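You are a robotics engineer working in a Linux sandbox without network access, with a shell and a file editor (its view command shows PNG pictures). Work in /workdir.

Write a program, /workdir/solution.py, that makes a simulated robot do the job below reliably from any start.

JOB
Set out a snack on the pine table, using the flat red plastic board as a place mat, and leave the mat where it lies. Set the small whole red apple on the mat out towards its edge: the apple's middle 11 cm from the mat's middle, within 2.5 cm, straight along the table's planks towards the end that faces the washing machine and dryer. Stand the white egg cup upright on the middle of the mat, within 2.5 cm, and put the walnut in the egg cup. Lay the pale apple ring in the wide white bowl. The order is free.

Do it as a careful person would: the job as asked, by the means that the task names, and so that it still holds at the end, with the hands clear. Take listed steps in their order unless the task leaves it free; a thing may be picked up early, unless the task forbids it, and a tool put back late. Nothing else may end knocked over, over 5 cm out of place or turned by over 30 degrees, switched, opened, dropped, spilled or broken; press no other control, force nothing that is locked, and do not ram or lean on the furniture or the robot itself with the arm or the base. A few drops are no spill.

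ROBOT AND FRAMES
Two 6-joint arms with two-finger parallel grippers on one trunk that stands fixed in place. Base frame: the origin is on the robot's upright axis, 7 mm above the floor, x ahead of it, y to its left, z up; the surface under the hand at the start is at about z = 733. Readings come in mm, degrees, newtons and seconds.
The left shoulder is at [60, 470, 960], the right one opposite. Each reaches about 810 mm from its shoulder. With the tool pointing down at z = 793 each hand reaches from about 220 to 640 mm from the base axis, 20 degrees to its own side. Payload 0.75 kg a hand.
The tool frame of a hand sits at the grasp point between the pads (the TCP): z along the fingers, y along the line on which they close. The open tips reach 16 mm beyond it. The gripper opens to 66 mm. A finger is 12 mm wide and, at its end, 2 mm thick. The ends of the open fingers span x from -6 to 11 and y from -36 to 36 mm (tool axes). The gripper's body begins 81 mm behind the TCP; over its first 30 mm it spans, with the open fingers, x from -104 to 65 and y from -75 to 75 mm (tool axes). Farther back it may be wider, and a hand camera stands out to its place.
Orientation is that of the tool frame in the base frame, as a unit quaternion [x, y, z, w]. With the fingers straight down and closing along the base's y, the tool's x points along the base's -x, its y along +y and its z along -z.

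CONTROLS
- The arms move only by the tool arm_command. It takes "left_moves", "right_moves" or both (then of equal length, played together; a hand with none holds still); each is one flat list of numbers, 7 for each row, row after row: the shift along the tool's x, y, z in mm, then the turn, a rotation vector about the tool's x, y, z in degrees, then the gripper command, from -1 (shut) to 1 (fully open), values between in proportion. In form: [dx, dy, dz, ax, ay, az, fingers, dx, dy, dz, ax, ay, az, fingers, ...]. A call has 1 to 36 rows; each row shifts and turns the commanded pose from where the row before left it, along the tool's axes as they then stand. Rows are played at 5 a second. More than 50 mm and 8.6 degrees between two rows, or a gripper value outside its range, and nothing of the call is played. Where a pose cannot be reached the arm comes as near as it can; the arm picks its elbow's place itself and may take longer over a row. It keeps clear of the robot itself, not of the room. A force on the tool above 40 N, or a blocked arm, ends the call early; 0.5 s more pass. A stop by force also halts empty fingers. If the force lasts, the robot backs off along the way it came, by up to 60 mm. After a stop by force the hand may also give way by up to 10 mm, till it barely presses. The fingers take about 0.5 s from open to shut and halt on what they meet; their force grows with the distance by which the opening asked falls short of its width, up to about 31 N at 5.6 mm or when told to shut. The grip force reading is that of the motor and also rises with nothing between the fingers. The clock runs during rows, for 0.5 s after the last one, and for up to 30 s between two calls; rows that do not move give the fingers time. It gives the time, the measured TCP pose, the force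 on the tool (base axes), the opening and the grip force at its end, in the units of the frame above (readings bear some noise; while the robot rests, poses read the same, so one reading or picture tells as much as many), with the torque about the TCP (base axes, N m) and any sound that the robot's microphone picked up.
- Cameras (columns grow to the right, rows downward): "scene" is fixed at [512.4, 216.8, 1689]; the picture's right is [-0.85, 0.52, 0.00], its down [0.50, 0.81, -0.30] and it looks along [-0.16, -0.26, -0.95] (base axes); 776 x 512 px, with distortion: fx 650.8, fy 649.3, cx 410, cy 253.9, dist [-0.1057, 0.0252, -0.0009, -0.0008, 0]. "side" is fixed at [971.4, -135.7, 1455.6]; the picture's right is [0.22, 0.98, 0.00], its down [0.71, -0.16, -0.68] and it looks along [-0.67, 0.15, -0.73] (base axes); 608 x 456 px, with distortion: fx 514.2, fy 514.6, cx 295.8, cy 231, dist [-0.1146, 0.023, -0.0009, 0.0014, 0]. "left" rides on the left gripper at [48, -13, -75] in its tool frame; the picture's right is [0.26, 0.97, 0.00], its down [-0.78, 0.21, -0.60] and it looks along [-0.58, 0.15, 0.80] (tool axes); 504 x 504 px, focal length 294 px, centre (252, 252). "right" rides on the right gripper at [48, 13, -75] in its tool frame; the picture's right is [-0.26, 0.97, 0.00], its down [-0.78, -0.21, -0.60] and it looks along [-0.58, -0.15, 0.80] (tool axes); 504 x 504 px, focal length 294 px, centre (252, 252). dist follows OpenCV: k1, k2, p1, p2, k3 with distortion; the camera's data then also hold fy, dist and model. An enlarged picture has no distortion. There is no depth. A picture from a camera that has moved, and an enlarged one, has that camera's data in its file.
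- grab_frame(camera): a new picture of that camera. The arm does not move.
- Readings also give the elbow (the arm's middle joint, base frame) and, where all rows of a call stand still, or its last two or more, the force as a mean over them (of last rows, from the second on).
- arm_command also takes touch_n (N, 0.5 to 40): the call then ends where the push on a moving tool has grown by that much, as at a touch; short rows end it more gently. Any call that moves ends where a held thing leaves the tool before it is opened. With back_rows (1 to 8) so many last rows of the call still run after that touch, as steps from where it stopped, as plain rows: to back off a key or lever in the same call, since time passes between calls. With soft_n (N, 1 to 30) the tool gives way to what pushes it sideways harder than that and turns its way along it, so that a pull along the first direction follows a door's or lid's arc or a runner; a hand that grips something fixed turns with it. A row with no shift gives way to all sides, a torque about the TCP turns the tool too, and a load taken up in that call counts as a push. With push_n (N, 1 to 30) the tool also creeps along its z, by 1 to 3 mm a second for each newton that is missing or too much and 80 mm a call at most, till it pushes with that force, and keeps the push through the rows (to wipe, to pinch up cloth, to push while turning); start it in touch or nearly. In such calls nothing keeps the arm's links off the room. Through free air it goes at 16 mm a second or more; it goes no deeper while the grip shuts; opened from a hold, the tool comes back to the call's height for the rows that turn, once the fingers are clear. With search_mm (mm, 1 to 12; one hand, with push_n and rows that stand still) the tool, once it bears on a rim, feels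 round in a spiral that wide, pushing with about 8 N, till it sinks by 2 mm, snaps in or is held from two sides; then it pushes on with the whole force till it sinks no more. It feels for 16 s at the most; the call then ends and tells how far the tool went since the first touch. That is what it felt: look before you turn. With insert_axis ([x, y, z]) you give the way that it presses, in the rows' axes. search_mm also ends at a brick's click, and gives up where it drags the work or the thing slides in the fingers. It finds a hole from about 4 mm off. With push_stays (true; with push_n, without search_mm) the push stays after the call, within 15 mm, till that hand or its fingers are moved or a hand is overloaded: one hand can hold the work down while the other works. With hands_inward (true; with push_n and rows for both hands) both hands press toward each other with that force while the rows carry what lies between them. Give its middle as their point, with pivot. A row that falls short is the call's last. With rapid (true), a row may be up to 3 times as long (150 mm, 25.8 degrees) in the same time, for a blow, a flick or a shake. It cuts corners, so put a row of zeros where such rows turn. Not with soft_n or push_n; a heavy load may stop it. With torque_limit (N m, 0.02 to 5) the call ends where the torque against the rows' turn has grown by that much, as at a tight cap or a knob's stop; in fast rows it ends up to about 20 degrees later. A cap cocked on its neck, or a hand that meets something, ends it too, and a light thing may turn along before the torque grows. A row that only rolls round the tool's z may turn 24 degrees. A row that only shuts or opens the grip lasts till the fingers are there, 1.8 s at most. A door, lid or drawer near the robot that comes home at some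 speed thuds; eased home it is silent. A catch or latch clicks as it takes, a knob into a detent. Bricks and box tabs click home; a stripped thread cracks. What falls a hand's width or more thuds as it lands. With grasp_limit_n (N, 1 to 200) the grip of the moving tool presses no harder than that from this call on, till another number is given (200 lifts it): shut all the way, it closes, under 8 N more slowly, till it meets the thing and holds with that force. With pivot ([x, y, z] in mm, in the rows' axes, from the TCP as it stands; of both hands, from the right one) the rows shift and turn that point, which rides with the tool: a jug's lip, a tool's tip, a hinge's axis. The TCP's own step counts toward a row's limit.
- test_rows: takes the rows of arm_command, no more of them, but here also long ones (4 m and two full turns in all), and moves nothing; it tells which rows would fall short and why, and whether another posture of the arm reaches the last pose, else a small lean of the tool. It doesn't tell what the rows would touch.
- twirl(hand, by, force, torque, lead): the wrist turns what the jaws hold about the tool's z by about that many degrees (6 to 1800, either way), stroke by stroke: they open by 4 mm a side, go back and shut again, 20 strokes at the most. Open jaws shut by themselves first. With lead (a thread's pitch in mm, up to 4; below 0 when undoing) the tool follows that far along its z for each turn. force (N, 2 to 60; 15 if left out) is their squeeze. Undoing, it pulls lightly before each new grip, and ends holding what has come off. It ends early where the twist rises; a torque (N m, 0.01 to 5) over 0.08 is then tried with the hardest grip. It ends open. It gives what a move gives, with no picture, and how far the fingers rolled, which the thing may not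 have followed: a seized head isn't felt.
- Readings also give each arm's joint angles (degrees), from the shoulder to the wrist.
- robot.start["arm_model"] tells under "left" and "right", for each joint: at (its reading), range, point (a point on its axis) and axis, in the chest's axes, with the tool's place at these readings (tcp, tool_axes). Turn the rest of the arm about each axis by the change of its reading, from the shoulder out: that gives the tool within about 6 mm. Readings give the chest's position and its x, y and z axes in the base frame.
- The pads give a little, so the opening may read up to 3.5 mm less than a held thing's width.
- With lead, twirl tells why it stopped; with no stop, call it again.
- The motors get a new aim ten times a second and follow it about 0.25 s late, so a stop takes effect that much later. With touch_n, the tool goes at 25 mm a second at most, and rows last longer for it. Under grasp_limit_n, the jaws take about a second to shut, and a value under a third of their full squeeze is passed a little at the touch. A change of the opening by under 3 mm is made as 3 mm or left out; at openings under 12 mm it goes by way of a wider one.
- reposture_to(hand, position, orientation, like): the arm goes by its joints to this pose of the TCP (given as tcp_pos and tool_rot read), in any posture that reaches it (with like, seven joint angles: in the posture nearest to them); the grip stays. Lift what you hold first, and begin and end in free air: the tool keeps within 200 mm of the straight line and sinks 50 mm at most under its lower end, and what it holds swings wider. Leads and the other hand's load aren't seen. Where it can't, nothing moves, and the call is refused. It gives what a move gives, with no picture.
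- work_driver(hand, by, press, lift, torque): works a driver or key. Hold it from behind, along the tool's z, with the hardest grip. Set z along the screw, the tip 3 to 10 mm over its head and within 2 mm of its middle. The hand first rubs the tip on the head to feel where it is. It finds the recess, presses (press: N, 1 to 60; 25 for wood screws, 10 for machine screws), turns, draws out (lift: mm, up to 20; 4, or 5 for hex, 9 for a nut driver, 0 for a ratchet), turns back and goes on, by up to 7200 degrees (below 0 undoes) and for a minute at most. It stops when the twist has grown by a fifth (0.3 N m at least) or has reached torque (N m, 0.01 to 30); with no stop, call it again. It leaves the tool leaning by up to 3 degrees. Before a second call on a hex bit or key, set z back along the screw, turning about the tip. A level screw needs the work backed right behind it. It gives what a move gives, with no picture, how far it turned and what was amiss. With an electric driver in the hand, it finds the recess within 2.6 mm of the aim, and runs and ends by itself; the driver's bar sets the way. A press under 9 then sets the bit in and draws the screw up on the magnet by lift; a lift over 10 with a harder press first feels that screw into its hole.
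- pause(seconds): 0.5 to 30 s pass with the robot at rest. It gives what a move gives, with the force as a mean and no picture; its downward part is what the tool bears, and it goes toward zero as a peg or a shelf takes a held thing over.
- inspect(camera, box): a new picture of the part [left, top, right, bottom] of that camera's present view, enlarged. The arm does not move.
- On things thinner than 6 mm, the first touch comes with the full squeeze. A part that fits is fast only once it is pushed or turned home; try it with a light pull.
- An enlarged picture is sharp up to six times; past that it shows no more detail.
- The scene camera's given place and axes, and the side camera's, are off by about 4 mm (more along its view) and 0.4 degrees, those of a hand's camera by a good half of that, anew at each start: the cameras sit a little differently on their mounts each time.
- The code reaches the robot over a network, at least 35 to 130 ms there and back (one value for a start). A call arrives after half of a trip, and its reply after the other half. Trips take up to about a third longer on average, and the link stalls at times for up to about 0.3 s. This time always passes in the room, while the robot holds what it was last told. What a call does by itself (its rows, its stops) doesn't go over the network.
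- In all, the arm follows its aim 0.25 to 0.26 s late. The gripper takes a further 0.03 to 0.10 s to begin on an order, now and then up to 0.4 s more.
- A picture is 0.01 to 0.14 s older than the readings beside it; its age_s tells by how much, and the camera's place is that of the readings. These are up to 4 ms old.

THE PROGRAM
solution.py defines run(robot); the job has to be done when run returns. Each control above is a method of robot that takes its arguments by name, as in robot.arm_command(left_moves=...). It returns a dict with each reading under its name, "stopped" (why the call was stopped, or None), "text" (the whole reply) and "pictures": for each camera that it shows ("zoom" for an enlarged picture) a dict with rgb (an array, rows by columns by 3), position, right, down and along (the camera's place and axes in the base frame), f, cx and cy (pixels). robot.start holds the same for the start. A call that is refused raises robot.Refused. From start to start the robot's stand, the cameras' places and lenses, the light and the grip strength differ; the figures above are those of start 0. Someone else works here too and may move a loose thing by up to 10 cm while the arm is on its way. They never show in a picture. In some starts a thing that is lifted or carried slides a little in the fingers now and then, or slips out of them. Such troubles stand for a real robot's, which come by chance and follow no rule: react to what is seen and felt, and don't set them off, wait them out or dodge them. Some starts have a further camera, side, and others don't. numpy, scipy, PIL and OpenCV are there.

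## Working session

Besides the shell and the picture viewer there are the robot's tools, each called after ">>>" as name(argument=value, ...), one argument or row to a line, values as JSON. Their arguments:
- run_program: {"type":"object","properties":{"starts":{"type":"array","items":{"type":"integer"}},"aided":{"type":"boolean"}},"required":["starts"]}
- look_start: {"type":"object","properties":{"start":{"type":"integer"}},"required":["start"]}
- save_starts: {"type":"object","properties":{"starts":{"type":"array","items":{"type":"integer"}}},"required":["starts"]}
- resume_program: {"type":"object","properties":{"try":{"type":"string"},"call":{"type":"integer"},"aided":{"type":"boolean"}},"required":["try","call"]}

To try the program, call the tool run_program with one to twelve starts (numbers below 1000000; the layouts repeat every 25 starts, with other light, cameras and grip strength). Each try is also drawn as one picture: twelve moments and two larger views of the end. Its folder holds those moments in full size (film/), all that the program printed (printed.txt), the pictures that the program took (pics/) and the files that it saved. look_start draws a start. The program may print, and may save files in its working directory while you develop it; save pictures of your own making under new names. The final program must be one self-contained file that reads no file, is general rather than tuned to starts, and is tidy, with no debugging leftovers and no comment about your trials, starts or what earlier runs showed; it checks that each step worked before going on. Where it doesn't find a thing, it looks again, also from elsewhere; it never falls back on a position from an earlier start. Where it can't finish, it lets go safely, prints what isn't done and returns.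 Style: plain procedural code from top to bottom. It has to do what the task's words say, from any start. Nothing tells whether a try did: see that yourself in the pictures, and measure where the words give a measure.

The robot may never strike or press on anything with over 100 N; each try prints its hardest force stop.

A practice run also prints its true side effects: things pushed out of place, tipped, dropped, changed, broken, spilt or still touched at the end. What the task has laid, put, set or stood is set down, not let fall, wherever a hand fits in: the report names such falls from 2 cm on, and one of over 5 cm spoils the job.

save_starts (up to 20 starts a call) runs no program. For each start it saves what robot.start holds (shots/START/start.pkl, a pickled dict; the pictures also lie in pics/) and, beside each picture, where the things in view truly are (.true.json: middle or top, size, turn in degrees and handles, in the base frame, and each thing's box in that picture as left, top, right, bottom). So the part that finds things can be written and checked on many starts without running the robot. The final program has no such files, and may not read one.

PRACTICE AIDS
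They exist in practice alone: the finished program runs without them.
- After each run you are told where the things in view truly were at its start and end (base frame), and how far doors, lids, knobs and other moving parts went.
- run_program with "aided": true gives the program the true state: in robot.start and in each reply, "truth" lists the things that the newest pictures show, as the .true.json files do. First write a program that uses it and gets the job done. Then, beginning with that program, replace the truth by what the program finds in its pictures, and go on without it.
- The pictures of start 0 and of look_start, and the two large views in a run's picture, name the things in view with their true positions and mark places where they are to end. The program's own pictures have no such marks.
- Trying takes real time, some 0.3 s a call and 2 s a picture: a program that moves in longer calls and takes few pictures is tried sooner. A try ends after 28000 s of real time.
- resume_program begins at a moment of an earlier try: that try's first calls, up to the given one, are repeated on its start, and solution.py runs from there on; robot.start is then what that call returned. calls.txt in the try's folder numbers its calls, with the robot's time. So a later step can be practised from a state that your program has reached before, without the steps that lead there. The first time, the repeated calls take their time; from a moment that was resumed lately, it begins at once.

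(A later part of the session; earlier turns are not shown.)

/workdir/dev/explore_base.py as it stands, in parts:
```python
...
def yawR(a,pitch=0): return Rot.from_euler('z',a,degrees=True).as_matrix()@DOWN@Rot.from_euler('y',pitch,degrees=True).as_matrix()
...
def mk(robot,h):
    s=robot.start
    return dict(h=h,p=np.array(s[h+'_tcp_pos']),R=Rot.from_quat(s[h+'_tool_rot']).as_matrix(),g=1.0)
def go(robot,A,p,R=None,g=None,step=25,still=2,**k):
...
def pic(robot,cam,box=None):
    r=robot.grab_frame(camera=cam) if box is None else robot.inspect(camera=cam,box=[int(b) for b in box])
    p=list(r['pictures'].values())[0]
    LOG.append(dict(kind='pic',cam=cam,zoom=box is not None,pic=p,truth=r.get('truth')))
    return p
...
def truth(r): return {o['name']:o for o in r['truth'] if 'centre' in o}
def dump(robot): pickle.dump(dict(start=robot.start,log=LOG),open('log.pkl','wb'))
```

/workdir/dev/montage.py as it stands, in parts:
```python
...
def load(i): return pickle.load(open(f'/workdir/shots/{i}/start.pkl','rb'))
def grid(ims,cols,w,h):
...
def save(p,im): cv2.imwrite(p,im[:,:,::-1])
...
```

```bash
cd /workdir; cat > dev/kin.py <<'E'
import numpy as np
from scipy.spatial.transform import Rotation as Rot
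def fk(m,q):
    R=np.eye(3); t=np.zeros(3); J=[]
    for a,p,q0,qq in zip(m['axis'],m['point'],m['at'],q):
        a=np.array(a); p=np.array(p)
        J.append((R@a,R@p+t))
        Ri=Rot.from_rotvec(a*np.radians(qq-q0)).as_matrix()
        t=t+R@(p-Ri@p); R=R@Ri
    P=R@np.array(m['tcp'])+t
    Jm=np.array([np.r_[np.cross(a,P-p),a] for a,p in J]).T
    return P+[0,0,960],R@np.array(m['tool_axes']).T,Jm
def ik(m,p,R,q):
    q=np.array(q,float)
    for _ in range(12):
        P,Rc,J=fk(m,q)
        e=np.r_[p-P,Rot.from_matrix(R@Rc.T).as_rotvec()]
        q+=np.degrees(np.linalg.lstsq(J,e,rcond=1e-9)[0])
    return q
E
python3 - <<'E'
import sys,pickle; sys.path.insert(0,'dev')
from kin import *
np.set_printoptions(precision=1,suppress=True,linewidth=200)
D=pickle.load(open('runs/003_start2/log.pkl','rb'))
mv=[e for e in D['log'] if e['kind']=='move']
n=0
for i,e in enumerate(mv):
    r=e['r'];h=e['h']
    if r['stopped'] or np.linalg.norm(e['p']-r[h+'_tcp_pos'])>25:
        print(i,e['p'],r[h+'_tcp_pos'],r[h+'_joint angles'],r[h+'_contact_force'],r['stopped']); n+=1
        if n==1: print(mv[i-1]['p']); print(r['text'][:300],'...',r['text'][-400:])
        if n>7: break
np.set_printoptions(precision=2)
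D=pickle.load(open('runs/003_start4/log.pkl','rb'))
m=D['start']['arm_model']['left']
mv=[e for e in D['log'] if e['kind']=='move' and e['h']=='left']
qp=np.array(m['at'])
for e in mv[:26]:
    r=e['r'];q=np.array(r['left_joint angles'])
    P,R,_=fk(m,q)
    qm=ik(m,np.array(r['left_tcp_pos']),Rot.from_quat(r['left_tool_rot']).as_matrix(),q)
    qc=ik(m,e['p'],e['R'],q)
    print(np.round(P-r['left_tcp_pos'],1),'dp',np.round(r['left_tcp_pos']-e['p'],1),'moved',np.delete(qm-qp,2).round(1),'err',np.delete(qc-qm,2)); qp=qm
E
```

```text
15 [399.  -32.7 900.7] [406.0, -7.7, 899.6] [54.1, 64.2, 0.0, 13.9, -0.1, 101.9, -8.0] [-6.5, 8.4, 2.0] None
[402.7 -20.7 899.9]
time_s: 36.3
left_tcp_pos: [406.0, -7.7, 899.6]
left_tool_rot: [0.515, 0.857, 0.0, 0.001]
left_contact_force: [-6.5, 8.4, 2.0]
left_ft_torque: [-0.22, -0.31, 0.0]
left_gripper_width: 65.9
left_finger_force: 0.1
left_joint angles: [54.1, 64.2, 0.0, 13.9, -0.1, 101.9, -8.0]
left_elbow: [233.7, 230.0,  ... 9, -0.001]
right_contact_force: [-6.9, 7.0, -9.9]
right_ft_torque: [-0.18, -0.22, -0.05]
right_gripper_width: 65.9
right_finger_force: 0.1
right_joint angles: [-35.8, -24.7, 0.0, 111.3, 1.0, 94.0, -5.9]
right_elbow: [2.0, -428.1, 1257.1]
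left joints allow a turn about the tool's z of: [160.0, -180.0]
chest position: [0.1, -0.0, 960.1]
chest axes: [[1.0, 0.0, 0.0], [0.0, 1.0, 0.0], [0.0, 0.0, 1.0]]
16 [401.5 -38.9 902.3] [405.2, -8.3, 899.1] [54.2, 64.3, 0.0, 13.7, -0.1, 101.9, -8.0] [-6.4, 7.7, 1.9] None
17 [380.5 -36.7 899.3] [383.2, -3.2, 873.4] [55.7, 55.1, 0.0, 36.8, -0.1, 90.1, -6.4] [7.5, -11.4, 2.1] stopped in row 3 (left hand): the force on the tool passed its limit at 40 N (the readings are from after the stop); the commanded pose is now the measured one
18 [489.   38.4 854.1] [489.9, 75.6, 834.1] [42.6, 59.8, 0.0, 35.0, -0.1, 86.5, 18.2] [-27.9, 25.2, -0.5] None
19 [491.1  39.8 858.7] [491.8, 76.5, 839.6] [42.4, 60.0, 0.0, 33.6, -0.1, 87.8, 18.3] [-27.1, 24.9, -1.8] None
20 [489.1  43.3 865.9] [489.5, 79.6, 834.6] [42.3, 60.1, 0.0, 34.5, -0.1, 87.8, 18.3] [21.6, -20.4, -0.4] None
21 [489.7  45.9 858.6] [485.6, 83.6, 820.2] [42.3, 60.1, 0.0, 37.2, -0.1, 86.2, 18.3] [-20.5, 19.7, -2.5] stopped in row 3 (left hand): the force on the tool passed its limit at 40 N (the readings are from after the stop); the commanded pose is now the measured one
22 [399.3 -66.3 879.7] [429.8, 8.9, 839.5] [51.3, 69.5, 0.0, 14.8, 0.0, 98.4, -20.2] [-7.4, 10.0, 2.6] None
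[-0.1 -0.3 -0.3] dp [-2.8  2.  -2.6] moved [60.2 -1.6 -8.7 -0.6 10.  10.7] err [-0.81  0.39 -0.89  0.77  0.18 -1.23]
[ 0.2  0.3 -0.4] dp [-1.9 -2.2  0.1] moved [-71.8  22.2  13.2   1.  -35.3 -14.3] err [-0.19  0.1  -0.12 -0.23 -0.45  0.25]
[-0.4  0.4 -0.5] dp [-0.5 -2.9  0.7] moved [-2.2  0.6 -0.   0.  -0.8 -1.9] err [-0.32  0.1   0.01 -0.24 -0.36 -0.1 ]
[-0.1  0.3 -0.4] dp [ 3.7 -1.  -5.9] moved [-1.1  0.   0.  -0.1  0.3 -1.2] err [-0.19 -1.5   0.84 -0.18  0.06  0.1 ]
[-0.1  0.2 -0.3] dp [ 1.8  0.7 -6.8] moved [ 0.5  0.   0.3 -0.   0.   0.5] err [ 0.12 -1.54  0.7  -0.14 -0.1   0.39]
[-0.2 -0.1  0.3] dp [-3.2  1.4  1.3] moved [ 13.8   6.5  -7.3  -0.2  -0.  -44.2] err [ 0.15  0.59 -0.66  0.05 -0.04 -0.05]
[-0.1  0.  -0.3] dp [ 2.3 -0.3 -2.9] moved [ 0.  -0.   0.1 -0.  -0.  -0.1] err [-0.05 -0.72  0.48  0.05  0.13 -0.1 ]
[-0.5 -0.2 -0.2] dp [-1.7  0.4 -6.4] moved [ 1.  -3.2  4.6  0.1 -0.4  1. ] err [ 0.06 -1.03  0.09 -0.06 -0.19  0.07]
[ 0.4  0.  -0. ] dp [-1.  -1.1 -6.5] moved [-0.  -2.   1.7 -0.1 -0.1  0.1] err [-0.2  -0.95 -0.08  0.04  0.31 -0.25]
[-0.4  0.  -0.5] dp [-21.8 -47.9  -1.3] moved [-31.5  49.4 -93.8   0.6  43.5  65.8] err [  -2.77 -682.92 1366.61   -0.47 -683.55   12.8 ]
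[-0.1  0.1 -0.1] dp [-28.3 -52.9  -6.6] moved [ 0.   0.8 -1.3 -0.1  0.8  0. ] err [  -2.9  -332.24  672.93   -0.35 -340.87   12.69]
[-0.1  0.3 -0.3] dp [-33.3 -52.1 -27.3] moved [-0.  -6.1 16.5  0.1 -8.4  0. ] err [ -2.65  11.69 -26.91  -0.41  13.    12.88]
[0.2 0.  0.2] dp [-35.3 -53.9 -16.7] moved [ 0.4  0.1 -0.3  0.1 -0.6  0.5] err [-2.7  -3.5   5.86 -0.47 -3.89 12.72]
[0.5 0.4 0.4] dp [-81.9 -34.2 -16.6] moved [ 15.  -34.1  61.8  -0.3 -27.7 -73. ] err [ -1.65  14.35 -28.21  -0.27  12.35  13.36]
[-0.   0.3 -0.5] dp [-82.  -37.5  -9.3] moved [-0.   0.  -1.1  0.   0.  -0.2] err [ -1.97  16.14 -29.9   -0.28  13.32  13.26]
[-0.  -0.3  0.2] dp [-80.2 -39.   -6.4] moved [ 0.3  2.3 -3.9 -0.   1.1  0.2] err [ -2.17  17.26 -31.73  -0.27  14.46  13.19]
[-0.2 -0.1 -0.1] dp [-74.8 -47.3  -7.8] moved [-0.9  3.8 -6.8 -0.   2.9 -0.9] err [ -2.91  18.77 -35.44  -0.26  16.65  12.44]
[ 0.1 -0.3 -0.2] dp [ -8.1 -19.7  -6. ] moved [-30.1  13.9 -19.5   0.4   5.9  15.3] err [-0.67  4.23 -9.15 -0.69  4.65 15.07]
[ 0.5 -0.3  0.3] dp [-12.1 -17.9 -23.4] moved [-0.3 -0.1  4.  -0.  -2.   0. ] err [-0.26  1.54 -7.6  -0.66  4.   15.16]
[ 0.2  0.2 -0.3] dp [-11.6 -19.4 -19.1] moved [-0.6  0.  -0.5  0.   0.1 -0.7] err [-0.37  2.38 -8.31 -0.69  4.28 15.06]
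[-0.1  0.3 -0.2] dp [-12.1 -18.2  -9.9] moved [ 0.8  0.  -1.1 -0.1  0.   0.8] err [-0.29  3.83 -9.18 -0.64  4.68 15.23]
[ 0.3 -0.1  0.5] dp [-37.2  10.1 -13.5] moved [ -1.7 -27.6  41.    0.2 -12.5 -17.1] err [ 5.05  1.19 -4.85 -0.86  2.06 20.55]
[ 0.2 -0.2 -0.2] dp [-34.3  14.2 -15. ] moved [-1.7 -1.1  0.3  0.   0.2 -1.8] err [ 5.33  0.51 -4.06 -0.89  2.58 20.95]
[ 0.1 -0.4 -0.5] dp [-35.3  13.8 -12.6] moved [-0.5 -0.   0.6 -0.  -0.5 -0.5] err [ 5.42  0.71 -3.89 -0.86  2.03 21.03]
[ 0.1 -0.4 -0.5] dp [-36.1  14.3 -12.6] moved [0. 0. 0. 0. 0. 0.] err [ 5.55  0.74 -3.93 -0.86  2.05 21.16]
[-0.1  0.  -0. ] dp [-54.6 -31.8  -4.9] moved [ 21.7  15.5 -19.2  -0.3   2.4  82.2] err [ -0.4   11.62 -22.11  -0.51  10.59  15.12]
```

```bash
cd /workdir; python3 - <<'E'
import sys; sys.path.insert(0,'dev')
from montage import *
ims=[]
for s in (0,4,9):
    D=pickle.load(open(f'runs/003_start{s}/log.pkl','rb'))
    P=[e for e in D['log'] if e['kind']=='pic']
    ims+=[(s,e['pic']['rgb']) for e in P if e['cam']=='side']
    ims+=[(s,e['pic']['rgb']) for e in P if e['cam']=='left'][0:8:4]
    if s==4:
        mv=[e for e in D['log'] if e['kind']=='move' and e['h']=='left']
        print([l for l in mv[9]['r']['text'].split('\n') if not l.startswith(('left_','right_','chest'))])
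print(P[-1]['truth'][0])
save('dev/v.png',grid(ims,4,450,400))
E
```

```text
['time_s: 28.7', 'left hand out of reach, approached as far as the arm can: row 17 (row 17: the arm is stretched; short by 13.0 mm and 3.0 degrees)', "left joints allow a turn about the tool's z of: [190.0, -150.0]"]
{'name': 'apple', 'centre': [446.0, 343.0, 761.0], 'size': [54.0, 54.0, 49.0], 'yaw': -95.0, 'tilt': 0, 'foot_top_z': [736.0, 786.0]}
```

View /workdir/dev/v.png

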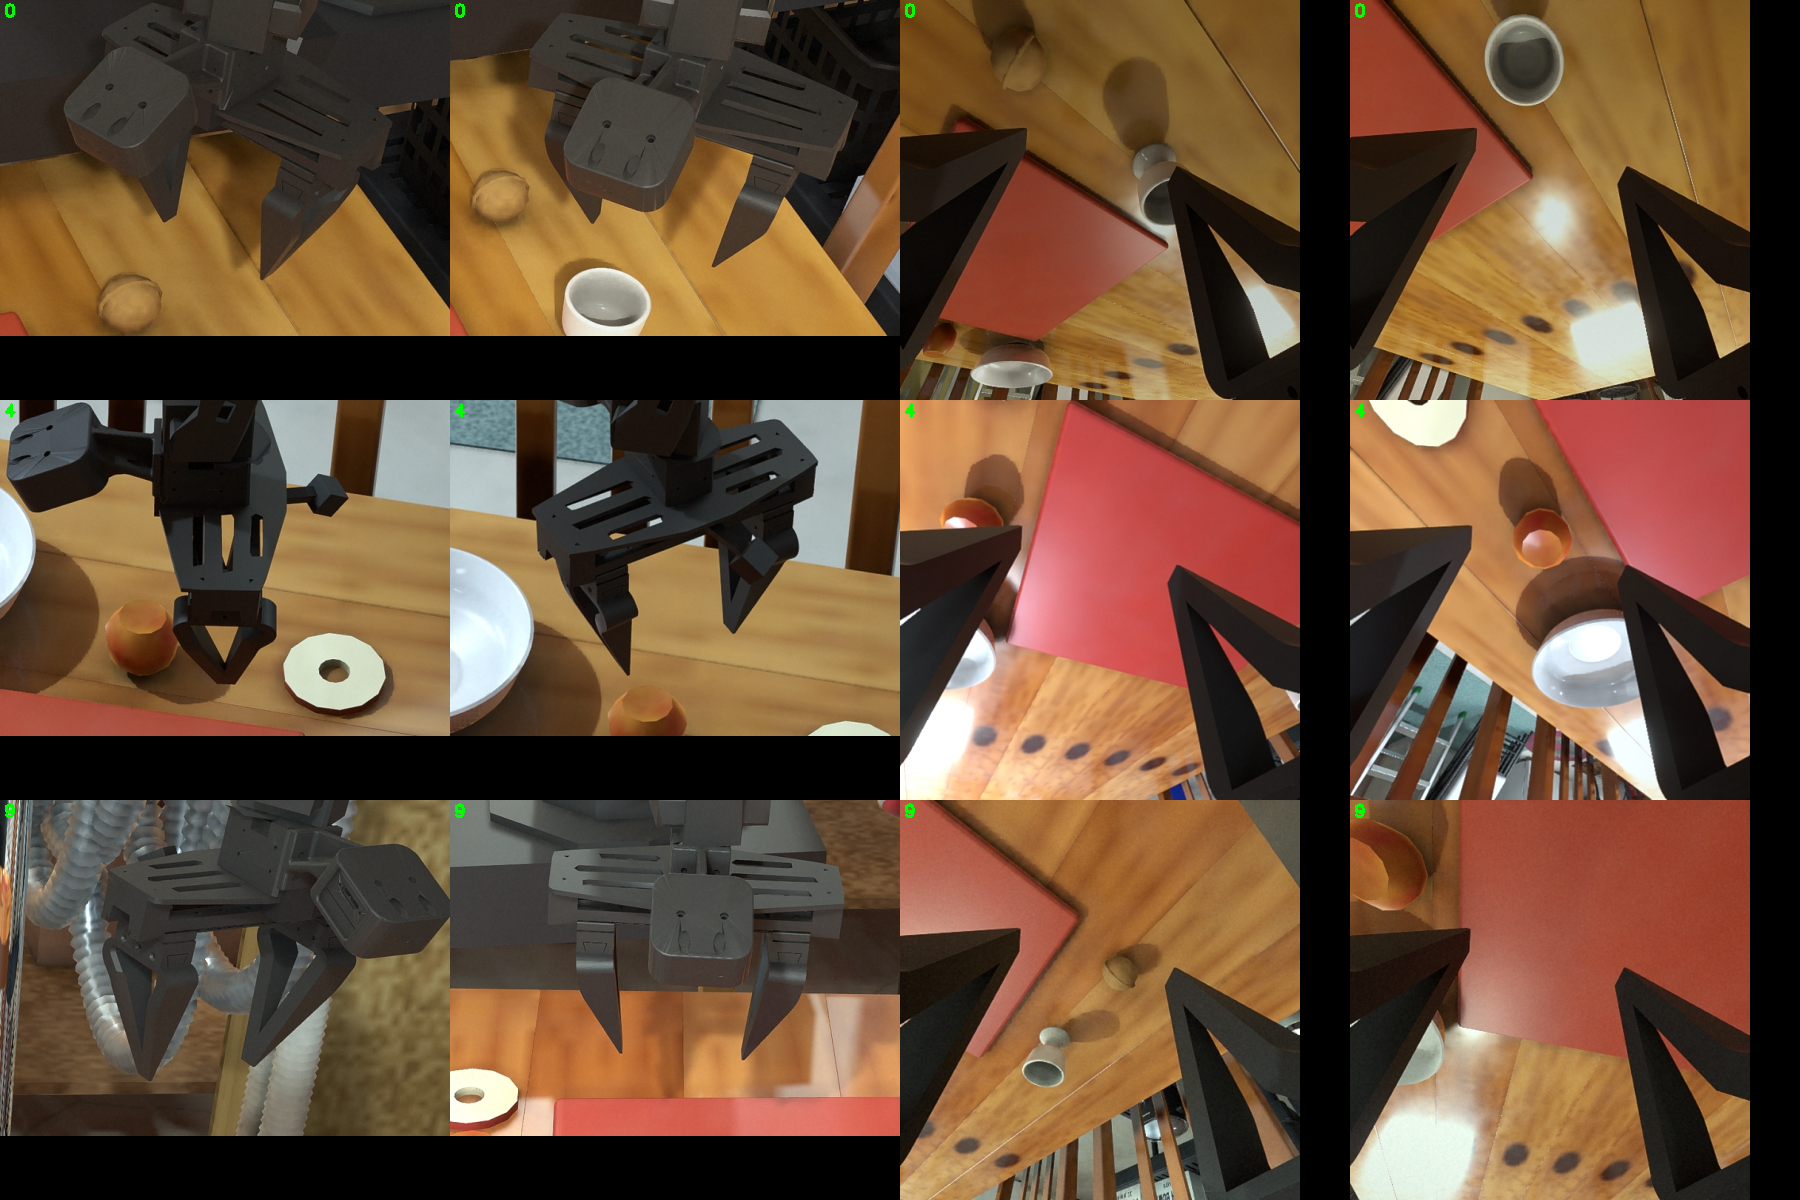

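```bash
cd /workdir; cat > dev/reg.py <<'E'
import sys,pickle,cv2,time; sys.path.insert(0,'/workdir/dev')
import numpy as np
from scipy.spatial.transform import Rotation as Rot
from montage import grid,save
from kin import fk,ik
def camR(p): return np.array([p['right'],p['down'],p['along']])
def project(p,X):
    Y=(X-p['position'])@camR(p).T
    z=np.maximum(Y[...,2],1e-3); x=Y[...,0]/z; y=Y[...,1]/z
    if 'dist' in p:
        k1,k2,p1,p2,k3=p['dist']; r=np.minimum(x*x+y*y,2); g=1+r*(k1+r*(k2+r*k3))
        x,y=x*g+2*p1*x*y+p2*(r+2*x*x),y*g+p1*(r+2*y*y)+2*p2*x*y
    return np.stack([p['f']*x+p['cx']-.5,p.get('fy',p['f'])*y+p['cy']-.5],-1)
def sample(im,uv): return cv2.remap(im,uv.astype(np.float32),None,cv2.INTER_LINEAR,borderValue=0)
def objmask(p,T,grow):
    m=np.ones(p['rgb'].shape[:2],np.uint8)
    a=np.linspace(0,6.283,24)
    for n in ('apple','walnut','egg cup','bowl'):
        if n not in T: continue
        o=T[n]; r=o['size'][0]/2+grow
        X=np.concatenate([np.c_[o['centre'][0]+r*np.cos(a),o['centre'][1]+r*np.sin(a),0*a+z] for z in o['foot_top_z']])
        X=X[(X-p['position'])@p['along']>10]
        if len(X)>3: cv2.fillConvexPoly(m,cv2.convexHull(np.clip(project(p,X),-5000,5000).astype(np.int32)),0)
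    return m
def nb(im,m,s):
    w=cv2.GaussianBlur(m,(0,0),s)+1e-4
    return cv2.GaussianBlur(im*m[...,None],(0,0),s)/w[...,None]
def feat(im,m,s):
    L=np.log(im+12)[...,:2]
    d=nb(L,m,s)-nb(L,m,3*s)
    return d/np.sqrt(nb(d*d,m,5*s)+0.006**2)
def register(ref,hp,T,dbg=None):
    b=T['plastic board']; z=b['foot_top_z'][0]; a=np.radians(b['yaw']); bc=np.array(b['centre'][:2])
    hp=dict(hp); rgb=hp['rgb'].astype(np.float32)
    fm=(cv2.erode(((cv2.blur(rgb[...,0],(5,5))>.33*np.percentile(rgb[:200,:,0],70))&(rgb[...,1]<245)).astype(np.uint8),np.ones((7,7))))
    fwd=hp['along'][:2]/np.linalg.norm(hp['along'][:2]); c=hp['position'][:2]+fwd*110
    rm=objmask(ref,T,4).astype(np.float32); rr=ref['rgb'].astype(np.float32); rm*=cv2.erode(((rr[...,0]>1.15*rr[...,2])&(rr[...,0]>50)).astype(np.uint8),np.ones((3,3)))
    for res,s,its in ((5,2.2,12),(3,1.7,8),(2,1.2,6),(1.2,1.0,6)):
        g=np.arange(-190,190,res); X=np.zeros((len(g),len(g),3)); X[...,0]=c[0]+g[None]; X[...,1]=c[1]+g[:,None]
        u=(X[...,:2]-bc)@[np.cos(a),np.sin(a)]; v=(X[...,:2]-bc)@[-np.sin(a),np.cos(a)]
        X[...,2]=z+12*((abs(u)<167)&(abs(v)<132))
        if 'apple ring' in T: X[...,2]+=6*(np.linalg.norm(X[...,:2]-T['apple ring']['centre'][:2],axis=-1)<33)
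        uv=project(ref,X); Ri=sample(cv2.GaussianBlur(rr,(0,0),res*.3),uv); Rm=(sample(rm,uv)>.99)&(np.hypot(g[None],g[:,None])<190)
        hb=cv2.GaussianBlur(rgb,(0,0),res*.5)
        for it in range(its):
            uv=project(hp,X); m=(Rm&(sample((fm*objmask(hp,T,3+res*2)).astype(np.float32),uv)>.99)).astype(np.float32)
            A=feat(Ri,m,s); B=feat(sample(hb,uv),m,s)
            M=(A+B)/2; gx=cv2.Sobel(M,-1,1,0)/8/res; gy=cv2.Sobel(M,-1,0,1)/8/res
            k=cv2.erode(m,np.ones((3,3)))>0
            d=X[k]-hp['position']; e=(B-A)[k]
            G=np.stack([gx[k],gy[k],-(gx[k]*d[:,0:1]+gy[k]*d[:,1:2])/d[:,2:3]],-1)
            J=np.concatenate([G,np.cross(d[:,None],G)],-1).reshape(-1,6); e=e.ravel()
            w=1/(1+(e/.7)**2)
            H=J.T@(J*w[:,None]); lam=np.diag([1,1,1,0,0,0])*H[0,0]*(.3 if res>4 else 1e-4)
            x=1.5*np.linalg.solve(H+lam,J.T@(w*e))
            hp['position']=hp['position']+x[:3]; Q=Rot.from_rotvec(x[3:]).as_matrix()
            for n in('right','down','along'): hp[n]=Q@hp[n]
    sc=(A[k]*B[k]).sum()/np.sqrt((A[k]**2).sum()*(B[k]**2).sum())
    if dbg is not None: dbg.append((round(float(sc),2),np.clip(np.dstack([A[...,1],B[...,1],B[...,1]])*m[...,None]*50+128,0,255).astype(np.uint8)))
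    return hp,sc
if __name__=='__main__':
    np.set_printoptions(precision=1,suppress=True,linewidth=200)
    for run in sys.argv[1:]:
        D=pickle.load(open(f'runs/{run}/log.pkl','rb')); T={o['name']:o for o in D['start']['truth'] if 'centre' in o}
        ref=[e['pic'] for e in D['log'] if e['kind']=='pic' and e['cam']=='scene' and e['zoom']][0]
        out=[];dbg=[]
        for e in D['log']:
            if e['kind']=='move': mv=e
            elif e['cam'] in('left','right'):
                h=e['cam'];p=e['pic']
                try: q,sc=register(ref,p,T,dbg)
                except np.linalg.LinAlgError: continue
                Q=camR(q).T@camR(p); tcp=np.array(mv['r'][h+'_tcp_pos']); Rt=Rot.from_quat(mv['r'][h+'_tool_rot']).as_matrix()
                dt=q['position']+Q@(tcp-p['position'])-tcp; rv=Rot.from_matrix(Q).as_rotvec(degrees=True)
                out.append(dict(h=h,q=np.array(mv['r'][h+'_joint angles']),tcp=tcp,R=Rt,dt=dt,rv=rv,sc=sc))
        pickle.dump(out,open(f'runs/{run}/reg.pkl','wb'))
        save('dev/v.png',grid(dbg[::4][:12],4,320,320))
E
time python3 dev/reg.py 003_start4 003_start9 003_start0; python3 - <<'E'
import pickle,numpy as np
np.set_printoptions(precision=1,suppress=True,linewidth=200)
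for s in (0,4,9):
    O=pickle.load(open(f'runs/003_start{s}/reg.pkl','rb'))
    print(s,len(O))
    for i,o in enumerate(O):
        if i>=8 and i%4: continue
        a=np.arctan2(o['tcp'][1]-470,o['tcp'][0]-60); Z=np.array([[np.cos(a),np.sin(a),0],[-np.sin(a),np.cos(a),0],[0,0,1]])
        print(np.delete(o['q'],2).round(0),'r',int(np.hypot(o['tcp'][1]-470,o['tcp'][0]-60)),'dt(rad,tan,z)',Z@o['dt'],'rv',Z@o['rv'],round(float(o['sc']),2))
E
```

```text
0 56
[ 38.  14. 114.   0.  52. -20.] r 368 dt(rad,tan,z) [ 6.4  2.  -0.4] rv [ 3.  -0.7 -4.1] 0.6
[ 38.  14. 114.   0.  53. -20.] r 366 dt(rad,tan,z) [ 6.8  2.  -0.5] rv [ 3.  -0.5 -4.1] 0.61
[ 40.  14. 113.   0.  53. -18.] r 369 dt(rad,tan,z) [ 6.7  2.2 -1. ] rv [ 3.  -0.6 -4. ] 0.62
[ 40.  14. 112.   0.  54. -19.] r 376 dt(rad,tan,z) [ 6.6  2.  -1.3] rv [ 3.1 -0.5 -4. ] 0.6
[ 30.  27.  85.   0.  68. -12.] r 468 dt(rad,tan,z) [-23.5  40.   -7.4] rv [-10.7  -9.5  -8.5] 0.12
[ 30.  27.  86.   0.  68. -12.] r 464 dt(rad,tan,z) [-26.   35.1  -7.2] rv [-10.   -9.7  -7.7] 0.14
[ 31.  27.  91.   0.  64. -11.] r 449 dt(rad,tan,z) [-20.  -37.   20.1] rv [16.8 -8.1 -5.7] 0.13
[ 31.  27.  89.   0.  65. -11.] r 454 dt(rad,tan,z) [-12.6 -26.   14.8] rv [12.3 -5.3 -6.1] 0.08
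[ 34.  39.  68.   0.  73. -14.] r 523 dt(rad,tan,z) [ 3.6  0.5 -1.2] rv [ 3.5 -1.3 -3.1] 0.66
[43. 30. 88.  0. 63. 25.] r 460 dt(rad,tan,z) [ 3.9 -2.  -3.5] rv [ 4.5 -1.2 -3.9] 0.6
[ 62.  52.  44.  -0.  84. -44.] r 571 dt(rad,tan,z) [ 4.9  1.8 -2.4] rv [ 4.  -0.7 -2.5] 0.64
[44. 35. 80.  0. 67. 23.] r 487 dt(rad,tan,z) [ 3.2 -0.8 -2.1] rv [ 3.8 -1.3 -3.7] 0.58
[ 61.  24.  99.  -0.  58. -42.] r 421 dt(rad,tan,z) [ 4.4  2.2 -1.9] rv [ 3.8 -1.3 -3.5] 0.67
[ 43.  42.  56.   0.  82. -28.] r 544 dt(rad,tan,z) [ 3.8  0.6 -1. ] rv [ 3.5 -0.9 -2.8] 0.44
[ 57.  29.  89.   0.  64. -49.] r 457 dt(rad,tan,z) [ 4.1  2.6 -1.4] rv [ 3.8 -1.5 -3.4] 0.58
[ 43.  52.  44.   0.  84. -34.] r 572 dt(rad,tan,z) [ 3.5  0.7 -1.4] rv [ 3.4 -0.9 -2.8] 0.5
[ 53.  47.  58.  -0.  77. -47.] r 541 dt(rad,tan,z) [5.1 1.7 1.3] rv [ 3.9 -0.3 -3.2] 0.3
[ 66.  41.  69.  -0.  72. -30.] r 517 dt(rad,tan,z) [ 4.5  2.7 -2.9] rv [ 3.7 -0.8 -3.2] 0.66
[ 56.  21. 102.  -0.  58.  41.] r 410 dt(rad,tan,z) [ 2.4  0.1 -1.4] rv [ 3.9 -2.4 -4. ] 0.67
[ 48.  49.  52.  -0.  78. -19.] r 561 dt(rad,tan,z) [ 2.8  2.4 -1.1] rv [ 2.9 -0.9 -3.3] 0.33
4 56
[ -8.  12. 112.   0.  57.  -1.] r 366 dt(rad,tan,z) [ 2.2  5.1 -1.8] rv [ 1.3 -0.3 -2.2] 0.5
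[-11.  12. 112.   0.  56.  -3.] r 369 dt(rad,tan,z) [ 2.6  5.5 -1.7] rv [ 1.1 -0.1 -2.2] 0.47
[-12.  12. 112.   0.  57.  -4.] r 367 dt(rad,tan,z) [ 2.   8.2 -0.8] rv [ 0.3 -0.4 -2.2] 0.45
[-11.  12. 112.   0.  57.  -3.] r 365 dt(rad,tan,z) [ 2.6  5.8 -1.5] rv [ 1.1 -0.2 -2.1] 0.48
[  3.  18. 105.   0.  57. -47.] r 402 dt(rad,tan,z) [ 2.2  5.6 -2.8] rv [ 0.9 -0.3 -2.3] 0.69
[  3.  19. 105.   0.  57. -48.] r 402 dt(rad,tan,z) [ 2.3  5.4 -2.7] rv [ 0.9 -0.2 -2.4] 0.71
[  4.  15. 110.   0.  56. -46.] r 379 dt(rad,tan,z) [ 1.9  4.8 -1.3] rv [ 1.3 -0.3 -2.4] 0.73
[  4.  13. 111.   0.  56. -46.] r 372 dt(rad,tan,z) [ 1.6  4.4 -1. ] rv [ 1.5 -0.4 -2.4] 0.73
[-28.  62.  18.   0.  99.  19.] r 589 dt(rad,tan,z) [2.3 4.1 0.4] rv [ 1.6 -0.6 -1.1] 0.61
[-12.  24.  94.   0.  64. -53.] r 435 dt(rad,tan,z) [ 0.2  2.3 -3.1] rv [ 1.9 -0.9 -1.8] 0.46
[-43.  44.  63.   1.  74. -38.] r 537 dt(rad,tan,z) [ 3.5  4.5 -1.2] rv [ 1.6 -0.6 -1.7] 0.64
[-45.  16. 106.   1.  60. -56.] r 388 dt(rad,tan,z) [ 3.6  5.4 -1.3] rv [ 1.3 -0.7 -2.2] 0.71
[-25.  30.  88.   1.  62.  24.] r 467 dt(rad,tan,z) [ 1.4  4.8 -2.7] rv [ 1.6 -0.7 -2.1] 0.3
[-10.  16. 112.   0.  53. -60.] r 371 dt(rad,tan,z) [ 0.1  4.3 -1.8] rv [ 1.2 -1.5 -2.2] 0.55
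[-7. 28. 90.  0. 62. 21.] r 459 dt(rad,tan,z) [ 1.   4.7 -0.3] rv [ 1.3  0.1 -1.9] 0.47
[-36.  29.  85.   1.  67. -40.] r 470 dt(rad,tan,z) [ 3.1  4.7 -1.8] rv [ 1.6 -0.6 -1.9] 0.51
[-16.  20.  97.   0.  62.  20.] r 425 dt(rad,tan,z) [ 0.6  5.9 -1.7] rv [ 1.1 -0.6 -2.2] 0.39
[-25.  41.  59.   1.  80. -12.] r 535 dt(rad,tan,z) [ 0.8  3.3 -1.3] rv [ 1.9 -0.6 -1.3] 0.52
[ -3.  22. 102.   0.  58. -17.] r 413 dt(rad,tan,z) [ 1.4  5.5 -2.1] rv [ 1.  -0.5 -2.2] 0.55
[-32.  37.  66.   0.  77. -11.] r 520 dt(rad,tan,z) [ 1.2  5.4 -2.6] rv [ 1.6 -1.  -1.8] 0.64
9 56
[-45.  14. 104.   0.  62. -28.] r 392 dt(rad,tan,z) [ 3.8 -1.9  0.4] rv [-2.1  3.3 -0.1] 0.6
[-46.  14. 105.   0.  61. -29.] r 390 dt(rad,tan,z) [ 3.2 -2.5 -0.5] rv [-2.   3.1  0. ] 0.61
[-47.  14. 107.   0.  60. -29.] r 382 dt(rad,tan,z) [ 3.5 -1.9 -0.1] rv [-2.1  3.3  0. ] 0.61
[-47.  14. 107.   0.  60. -29.] r 383 dt(rad,tan,z) [ 3.3 -2.5 -0.3] rv [-2.   3.2  0. ] 0.62
[  1.  18. 104.   0.  58.  -6.] r 402 dt(rad,tan,z) [-0.6  3.3 -0.2] rv [-1.8  3.3  0.1] 0.28
[  1.  18. 104.   0.  59.  -6.] r 400 dt(rad,tan,z) [-0.8  3.6  0.3] rv [-2.   3.3  0.1] 0.28
[  2.  18. 105.   0.  58.  -6.] r 398 dt(rad,tan,z) [-0.9  3.6  0.1] rv [-1.8  3.2  0.2] 0.29
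[  1.  18. 104.   0.  58.  -6.] r 400 dt(rad,tan,z) [-0.1  4.5  0.3] rv [-2.2  3.2  0. ] 0.29
[-32.  22.  92.   0.  66. -39.] r 441 dt(rad,tan,z) [ 3.9  2.1 -1.5] rv [-2.6  3.  -0.7] 0.41
[ 20.  19. 101.  -0.  60. -38.] r 414 dt(rad,tan,z) [-2.9  8.  -0.8] rv [-2.5  2.7 -0.2] 0.65
[12. 47. 54. -0. 80. 25.] r 552 dt(rad,tan,z) [-3.1  5.4  0.4] rv [-2.6  2.8 -1. ] 0.6
[-16.  20.  96.   0.  65. -22.] r 421 dt(rad,tan,z) [-0.1  3.1 -1.2] rv [-2.7  2.6 -0.3] 0.26
[-18.  19. 103.   0.  57.  22.] r 409 dt(rad,tan,z) [-1.6  0.3 -2. ] rv [-1.6  2.4 -0.4] 0.29
[ 26.   9. 122.  -0.  51.  33.] r 326 dt(rad,tan,z) [-7.2  6.  -0. ] rv [-2.2  2.7  0.2] 0.58
[-37.  19.  94.   1.  67.  16.] r 431 dt(rad,tan,z) [ 1.7 -1.2  0.3] rv [-2.4  2.8 -0.5] 0.57
[ 4. 33. 76. -0. 71. 17.] r 497 dt(rad,tan,z) [-1.7  4.7  1.1] rv [-2.6  3.2 -0.4] 0.5
[-44.  15. 105.   1.  61.  11.] r 392 dt(rad,tan,z) [ 1.7 -3.1  0.3] rv [-2.1  3.1 -0.2] 0.6
[ -2.  29.  91.   0.  60. -21.] r 456 dt(rad,tan,z) [-1.1  3.7 -0.3] rv [-2.   2.9 -0. ] 0.37
[ -4.  34.  76.   0.  70. -50.] r 497 dt(rad,tan,z) [2.2 4.6 0.8] rv [-2.4  3.2 -0.7] 0.42
[ -6.  12. 107.   0.  62.  24.] r 379 dt(rad,tan,z) [-0.2  4.4  0.8] rv [-3.   3.2 -0.2] 0.27
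real	1m4.462s
user	1m36.702s
sys	0m1.435s
```

View /workdir/dev/v.png

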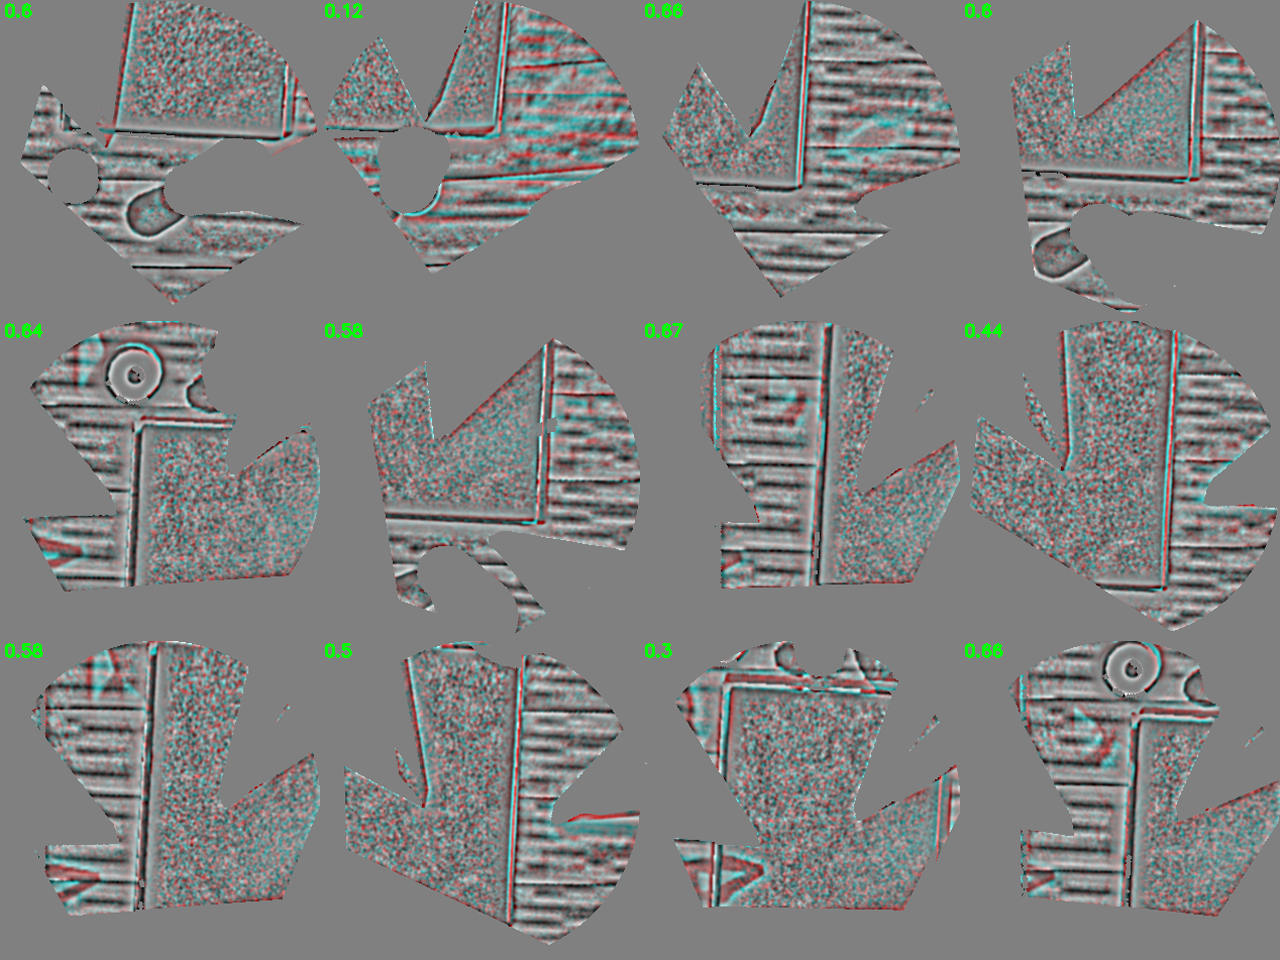

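```bash
cd /workdir; cat dev/explore_base.py dev/kin.py > solution.py; cat >> solution.py <<'E'
def run(robot):
    T=truth(robot.start); c=np.array(T['plastic board']['centre']); z=c[2]-6
    L=mk(robot,'left'); m=robot.start['arm_model']['left']
    rng=np.random.default_rng(int(c[0]))
    for g in (0,-1,1):
        go(robot,L,c+[-40,0,110],yawR(0),g=g,still=4); pic(robot,'left'); pic(robot,'left',[130,110,390,300])
    for n,pit in (('apple',35),('egg cup',35),('walnut',35)):
        o=np.array(T[n]['centre']); az=np.degrees(np.arctan2(o[1]-470,o[0]-60)); R=yawR(az,-pit)
        go(robot,L,o+[0,0,130],R)
        go(robot,L,o+[0,0,25 if n=='egg cup' else 0]-R[:,2]*60,R); pic(robot,'left')
        go(robot,L,o+[0,0,130],R)
    q=np.array(m['at'])
    for rad,pit in ((320,0),(450,20),(560,10),(670,38)):
        p=np.array([60+rad,470,z+125]); R=yawR(0,-pit)
        go(robot,L,p,R); q=ik(m,p,R,q)
        for j in range(24):
            amp=[.4,1,1.5][j%3]
            d=rng.uniform(-1,1,7)*amp*[1,1.5,0,1.3,1,1,1]
            P,Rq,_=fk(m,q+d); go(robot,L,P,Rq,step=4,still=1)
    dump(robot)
E
python3 - <<'E'
import sys; sys.path.insert(0,'dev')
from montage import *
from scipy.spatial.transform import Rotation as Rot
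np.set_printoptions(precision=3,suppress=True,linewidth=200)
for i in range(0,15,3):
    s=load(i)
    for h in('left','right'):
        p=s['pictures'][h]; R=Rot.from_quat(s[h+'_tool_rot']).as_matrix()
        print(i,h,(R.T@(p['position']-s[h+'_tcp_pos'])).round(1),R.T@p['along'],R.T@p['right'],p['f'],p['cx'],p['rgb'].shape)
E
```

```text
0 left [ 46.5 -13.  -76.3] [-0.577  0.154  0.802] [ 0.255  0.967 -0.001] 293.6 252.0 (504, 504, 3)
0 right [ 46.5  12.3 -75.5] [-0.575 -0.153  0.804] [-0.257  0.966 -0.   ] 293.6 252.0 (504, 504, 3)
3 left [ 46.2 -12.9 -76.2] [-0.576  0.154  0.803] [ 0.255  0.967 -0.003] 293.6 252.0 (504, 504, 3)
3 right [ 46.6  12.4 -75.2] [-0.576 -0.152  0.803] [-0.256  0.967 -0.   ] 293.6 252.0 (504, 504, 3)
6 left [ 46.6 -12.9 -76. ] [-0.578  0.153  0.802] [0.257 0.966 0.001] 293.6 252.0 (504, 504, 3)
6 right [ 46.8  12.3 -75.5] [-0.576 -0.152  0.803] [-0.255  0.967  0.   ] 293.6 252.0 (504, 504, 3)
9 left [ 46.4 -12.7 -76.3] [-0.575  0.153  0.804] [ 0.256  0.967 -0.001] 293.6 252.0 (504, 504, 3)
9 right [ 46.7  12.2 -75.2] [-0.574 -0.152  0.804] [-0.256  0.967 -0.   ] 293.6 252.0 (504, 504, 3)
12 left [ 46.4 -12.8 -76.3] [-0.578  0.152  0.802] [ 0.255  0.967 -0.   ] 293.6 252.0 (504, 504, 3)
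12 right [ 46.8  12.1 -75.4] [-0.577 -0.151  0.803] [-0.255  0.967 -0.001] 293.6 252.0 (504, 504, 3)
```

>>> run_program(
  starts=[4,9,12],
  aided=true,
)

```text
start 4: the program ran to its end; ended at 183 s after 121 calls; force stops 0; side effects: none; picture: runs/004_start4/film.png
truly, at the start (base frame, mm): apple middle [479.0, 435.0, 755.0], turned -92.0 degrees; plastic board middle [507.0, 644.0, 740.0], turned -92.0 degrees; egg cup middle [546.0, 872.0, 765.0], turned -92.0 degrees; walnut middle [406.0, 878.0, 750.0], turned -92.0 degrees; egg cup top [546.0, 872.0, 765.0], turned -92.0 degrees; apple ring middle [358.0, 430.0, 737.0], turned -92.0 degrees; white bowl top [627.0, 399.0, 741.0], turned -92.0 degrees; bowl middle [627.0, 399.0, 757.0], turned -92.0 degrees
truly, at the end (base frame, mm): apple middle [479.0, 435.0, 755.0], turned -92.0 degrees; plastic board middle [507.0, 644.0, 740.0], turned -92.0 degrees; egg cup middle [505.0, 841.0, 765.0], turned -92.0 degrees; walnut middle [406.0, 878.0, 750.0], turned -92.0 degrees; egg cup top [505.0, 841.0, 765.0], turned -92.0 degrees; apple ring middle [358.0, 430.0, 737.0], turned -92.0 degrees; white bowl top [627.0, 399.0, 741.0], turned -92.0 degrees; bowl middle [627.0, 399.0, 757.0], turned -92.0 degrees

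start 9: the program ran to its end; ended at 191 s after 121 calls; force stops 0; side effects: none; picture: runs/004_start9/film.png
truly, at the start (base frame, mm): apple middle [446.0, 343.0, 761.0], turned -95.0 degrees; plastic board middle [484.0, 551.0, 742.0], turned -95.0 degrees; egg cup middle [534.0, 777.0, 767.0], turned -95.0 degrees; walnut middle [395.0, 789.0, 753.0], turned -95.0 degrees; egg cup top [534.0, 777.0, 768.0], turned -95.0 degrees; apple ring middle [326.0, 344.0, 739.0], turned -95.0 degrees; white bowl top [593.0, 300.0, 743.0], turned -95.0 degrees; bowl middle [593.0, 300.0, 760.0], turned -95.0 degrees
truly, at the end (base frame, mm): apple middle [446.0, 343.0, 761.0], turned -95.0 degrees; plastic board middle [484.0, 551.0, 742.0], turned -95.0 degrees; egg cup middle [534.0, 777.0, 767.0], turned -95.0 degrees; walnut middle [395.0, 789.0, 753.0], turned -95.0 degrees; egg cup top [534.0, 777.0, 768.0], turned -95.0 degrees; apple ring middle [326.0, 344.0, 739.0], turned -95.0 degrees; white bowl top [593.0, 300.0, 743.0], turned -95.0 degrees; bowl middle [593.0, 300.0, 760.0], turned -95.0 degrees

start 12: the program ran to its end; ended at 200 s after 121 calls; force stops 0; side effects: none; picture: runs/004_start12/film.png
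truly, at the start (base frame, mm): apple middle [496.0, 372.0, 761.0], turned -96.0 degrees; plastic board middle [537.0, 579.0, 745.0], turned -96.0 degrees; egg cup middle [591.0, 804.0, 770.0], turned -96.0 degrees; walnut middle [451.0, 819.0, 756.0], turned -96.0 degrees; egg cup top [591.0, 804.0, 770.0], turned -96.0 degrees; apple ring middle [376.0, 374.0, 742.0], turned -96.0 degrees; white bowl top [642.0, 327.0, 746.0], turned -96.0 degrees; bowl middle [642.0, 327.0, 763.0], turned -96.0 degrees
truly, at the end (base frame, mm): apple middle [496.0, 372.0, 761.0], turned -96.0 degrees; plastic board middle [537.0, 579.0, 745.0], turned -96.0 degrees; egg cup middle [591.0, 804.0, 770.0], turned -96.0 degrees; walnut middle [451.0, 819.0, 756.0], turned -96.0 degrees; egg cup top [591.0, 804.0, 770.0], turned -96.0 degrees; apple ring middle [376.0, 374.0, 742.0], turned -96.0 degrees; white bowl top [642.0, 327.0, 746.0], turned -96.0 degrees; bowl middle [642.0, 327.0, 763.0], turned -96.0 degrees
```

```bash
cd /workdir; python3 -c "import matplotlib" ; python3 - <<'E'
import sys,pickle; sys.path.insert(0,'dev')
from kin import *
from montage import *
np.set_printoptions(precision=2,suppress=True,linewidth=200)
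ims=[]; W=300
G=np.full((3*W,6*W,3),255,np.uint8)
cols=[(255,0,0),(0,160,0),(0,0,255),(0,0,0)]
for si,s in enumerate((4,9,12)):
    D=pickle.load(open(f'runs/004_start{s}/log.pkl','rb'))
    P=[e['pic']['rgb'] for e in D['log'] if e['kind']=='pic']
    ims+=[(s,P[k]) for k in (1,6,7,8)]
    m=D['start']['arm_model']['left']
    mv=[e for e in D['log'] if e['kind']=='move']
    print(sum('out of reach' in e['r']['text'] for e in mv))
    rows=[];qp=np.array(m['at'])
    for e in mv:
        r=e['r'];q=np.array(r['left_joint angles'])
        qm=ik(m,np.array(r['left_tcp_pos']),Rot.from_quat(r['left_tool_rot']).as_matrix(),q)
        qc=ik(m,e['p'],e['R'],q); J=fk(m,qm)[2]
        tau=J.T@np.r_[np.array(r['left_contact_force'])/1000,r['left_ft_torque']]
        rows.append((np.delete(qm-qp,2),np.delete(qc-qm,2),np.delete(tau,2))); qp=qm
    A=np.array(rows)[-100:]
    for j in range(6):
        cv2.rectangle(G,(j*W,si*W),(j*W+W,si*W+W),(0,0,0))
        for t in (-2,-1,0,1,2):
            c=(200,200,200) if t else (100,100,100)
            cv2.line(G,(j*W,si*W+150-t*60),(j*W+W,si*W+150-t*60),c); cv2.line(G,(j*W+150+t*60,si*W),(j*W+150+t*60,si*W+W),c)
        for k,a in enumerate(A):
            cv2.circle(G,(int(j*W+150+np.clip(a[0,j],-2.4,2.4)*60),int(si*W+150-np.clip(a[1,j],-2.4,2.4)*60)),2,cols[k//25],-1)
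        c=np.polyfit(A[:,1,j],A[:,2,j],1); print(s,j,c,np.std(A[:,2,j]-np.polyval(c,A[:,1,j])).round(3))
save('dev/v2.png',G)
save('dev/v.png',grid(ims,4,450,400))
E
```

```text
0
4 0 [-1.05  0.08] 0.342
4 1 [-0.75  0.55] 1.781
4 2 [-6.7   0.95] 2.339
4 3 [-0.17  0.  ] 0.136
4 4 [-1.99 -0.13] 2.155
4 5 [-0.07  0.01] 0.071
0
9 0 [-1.25 -0.04] 0.373
9 1 [-1.12 -0.59] 1.903
9 2 [-4.88  1.81] 2.772
9 3 [-0.12 -0.04] 0.143
9 4 [-0.89 -0.55] 2.044
9 5 [-0.03  0.  ] 0.059
0
12 0 [-1.65  0.06] 0.356
12 1 [-1.14 -0.37] 1.915
12 2 [-4.41  3.11] 2.964
12 3 [-0.15 -0.02] 0.143
12 4 [-0.81 -0.35] 2.144
12 5 [-0.02  0.01] 0.058Traceback (most recent call last):
  File "<string>", line 1, in <module>
    import matplotlib
ModuleNotFoundError: No module named 'matplotlib'
```

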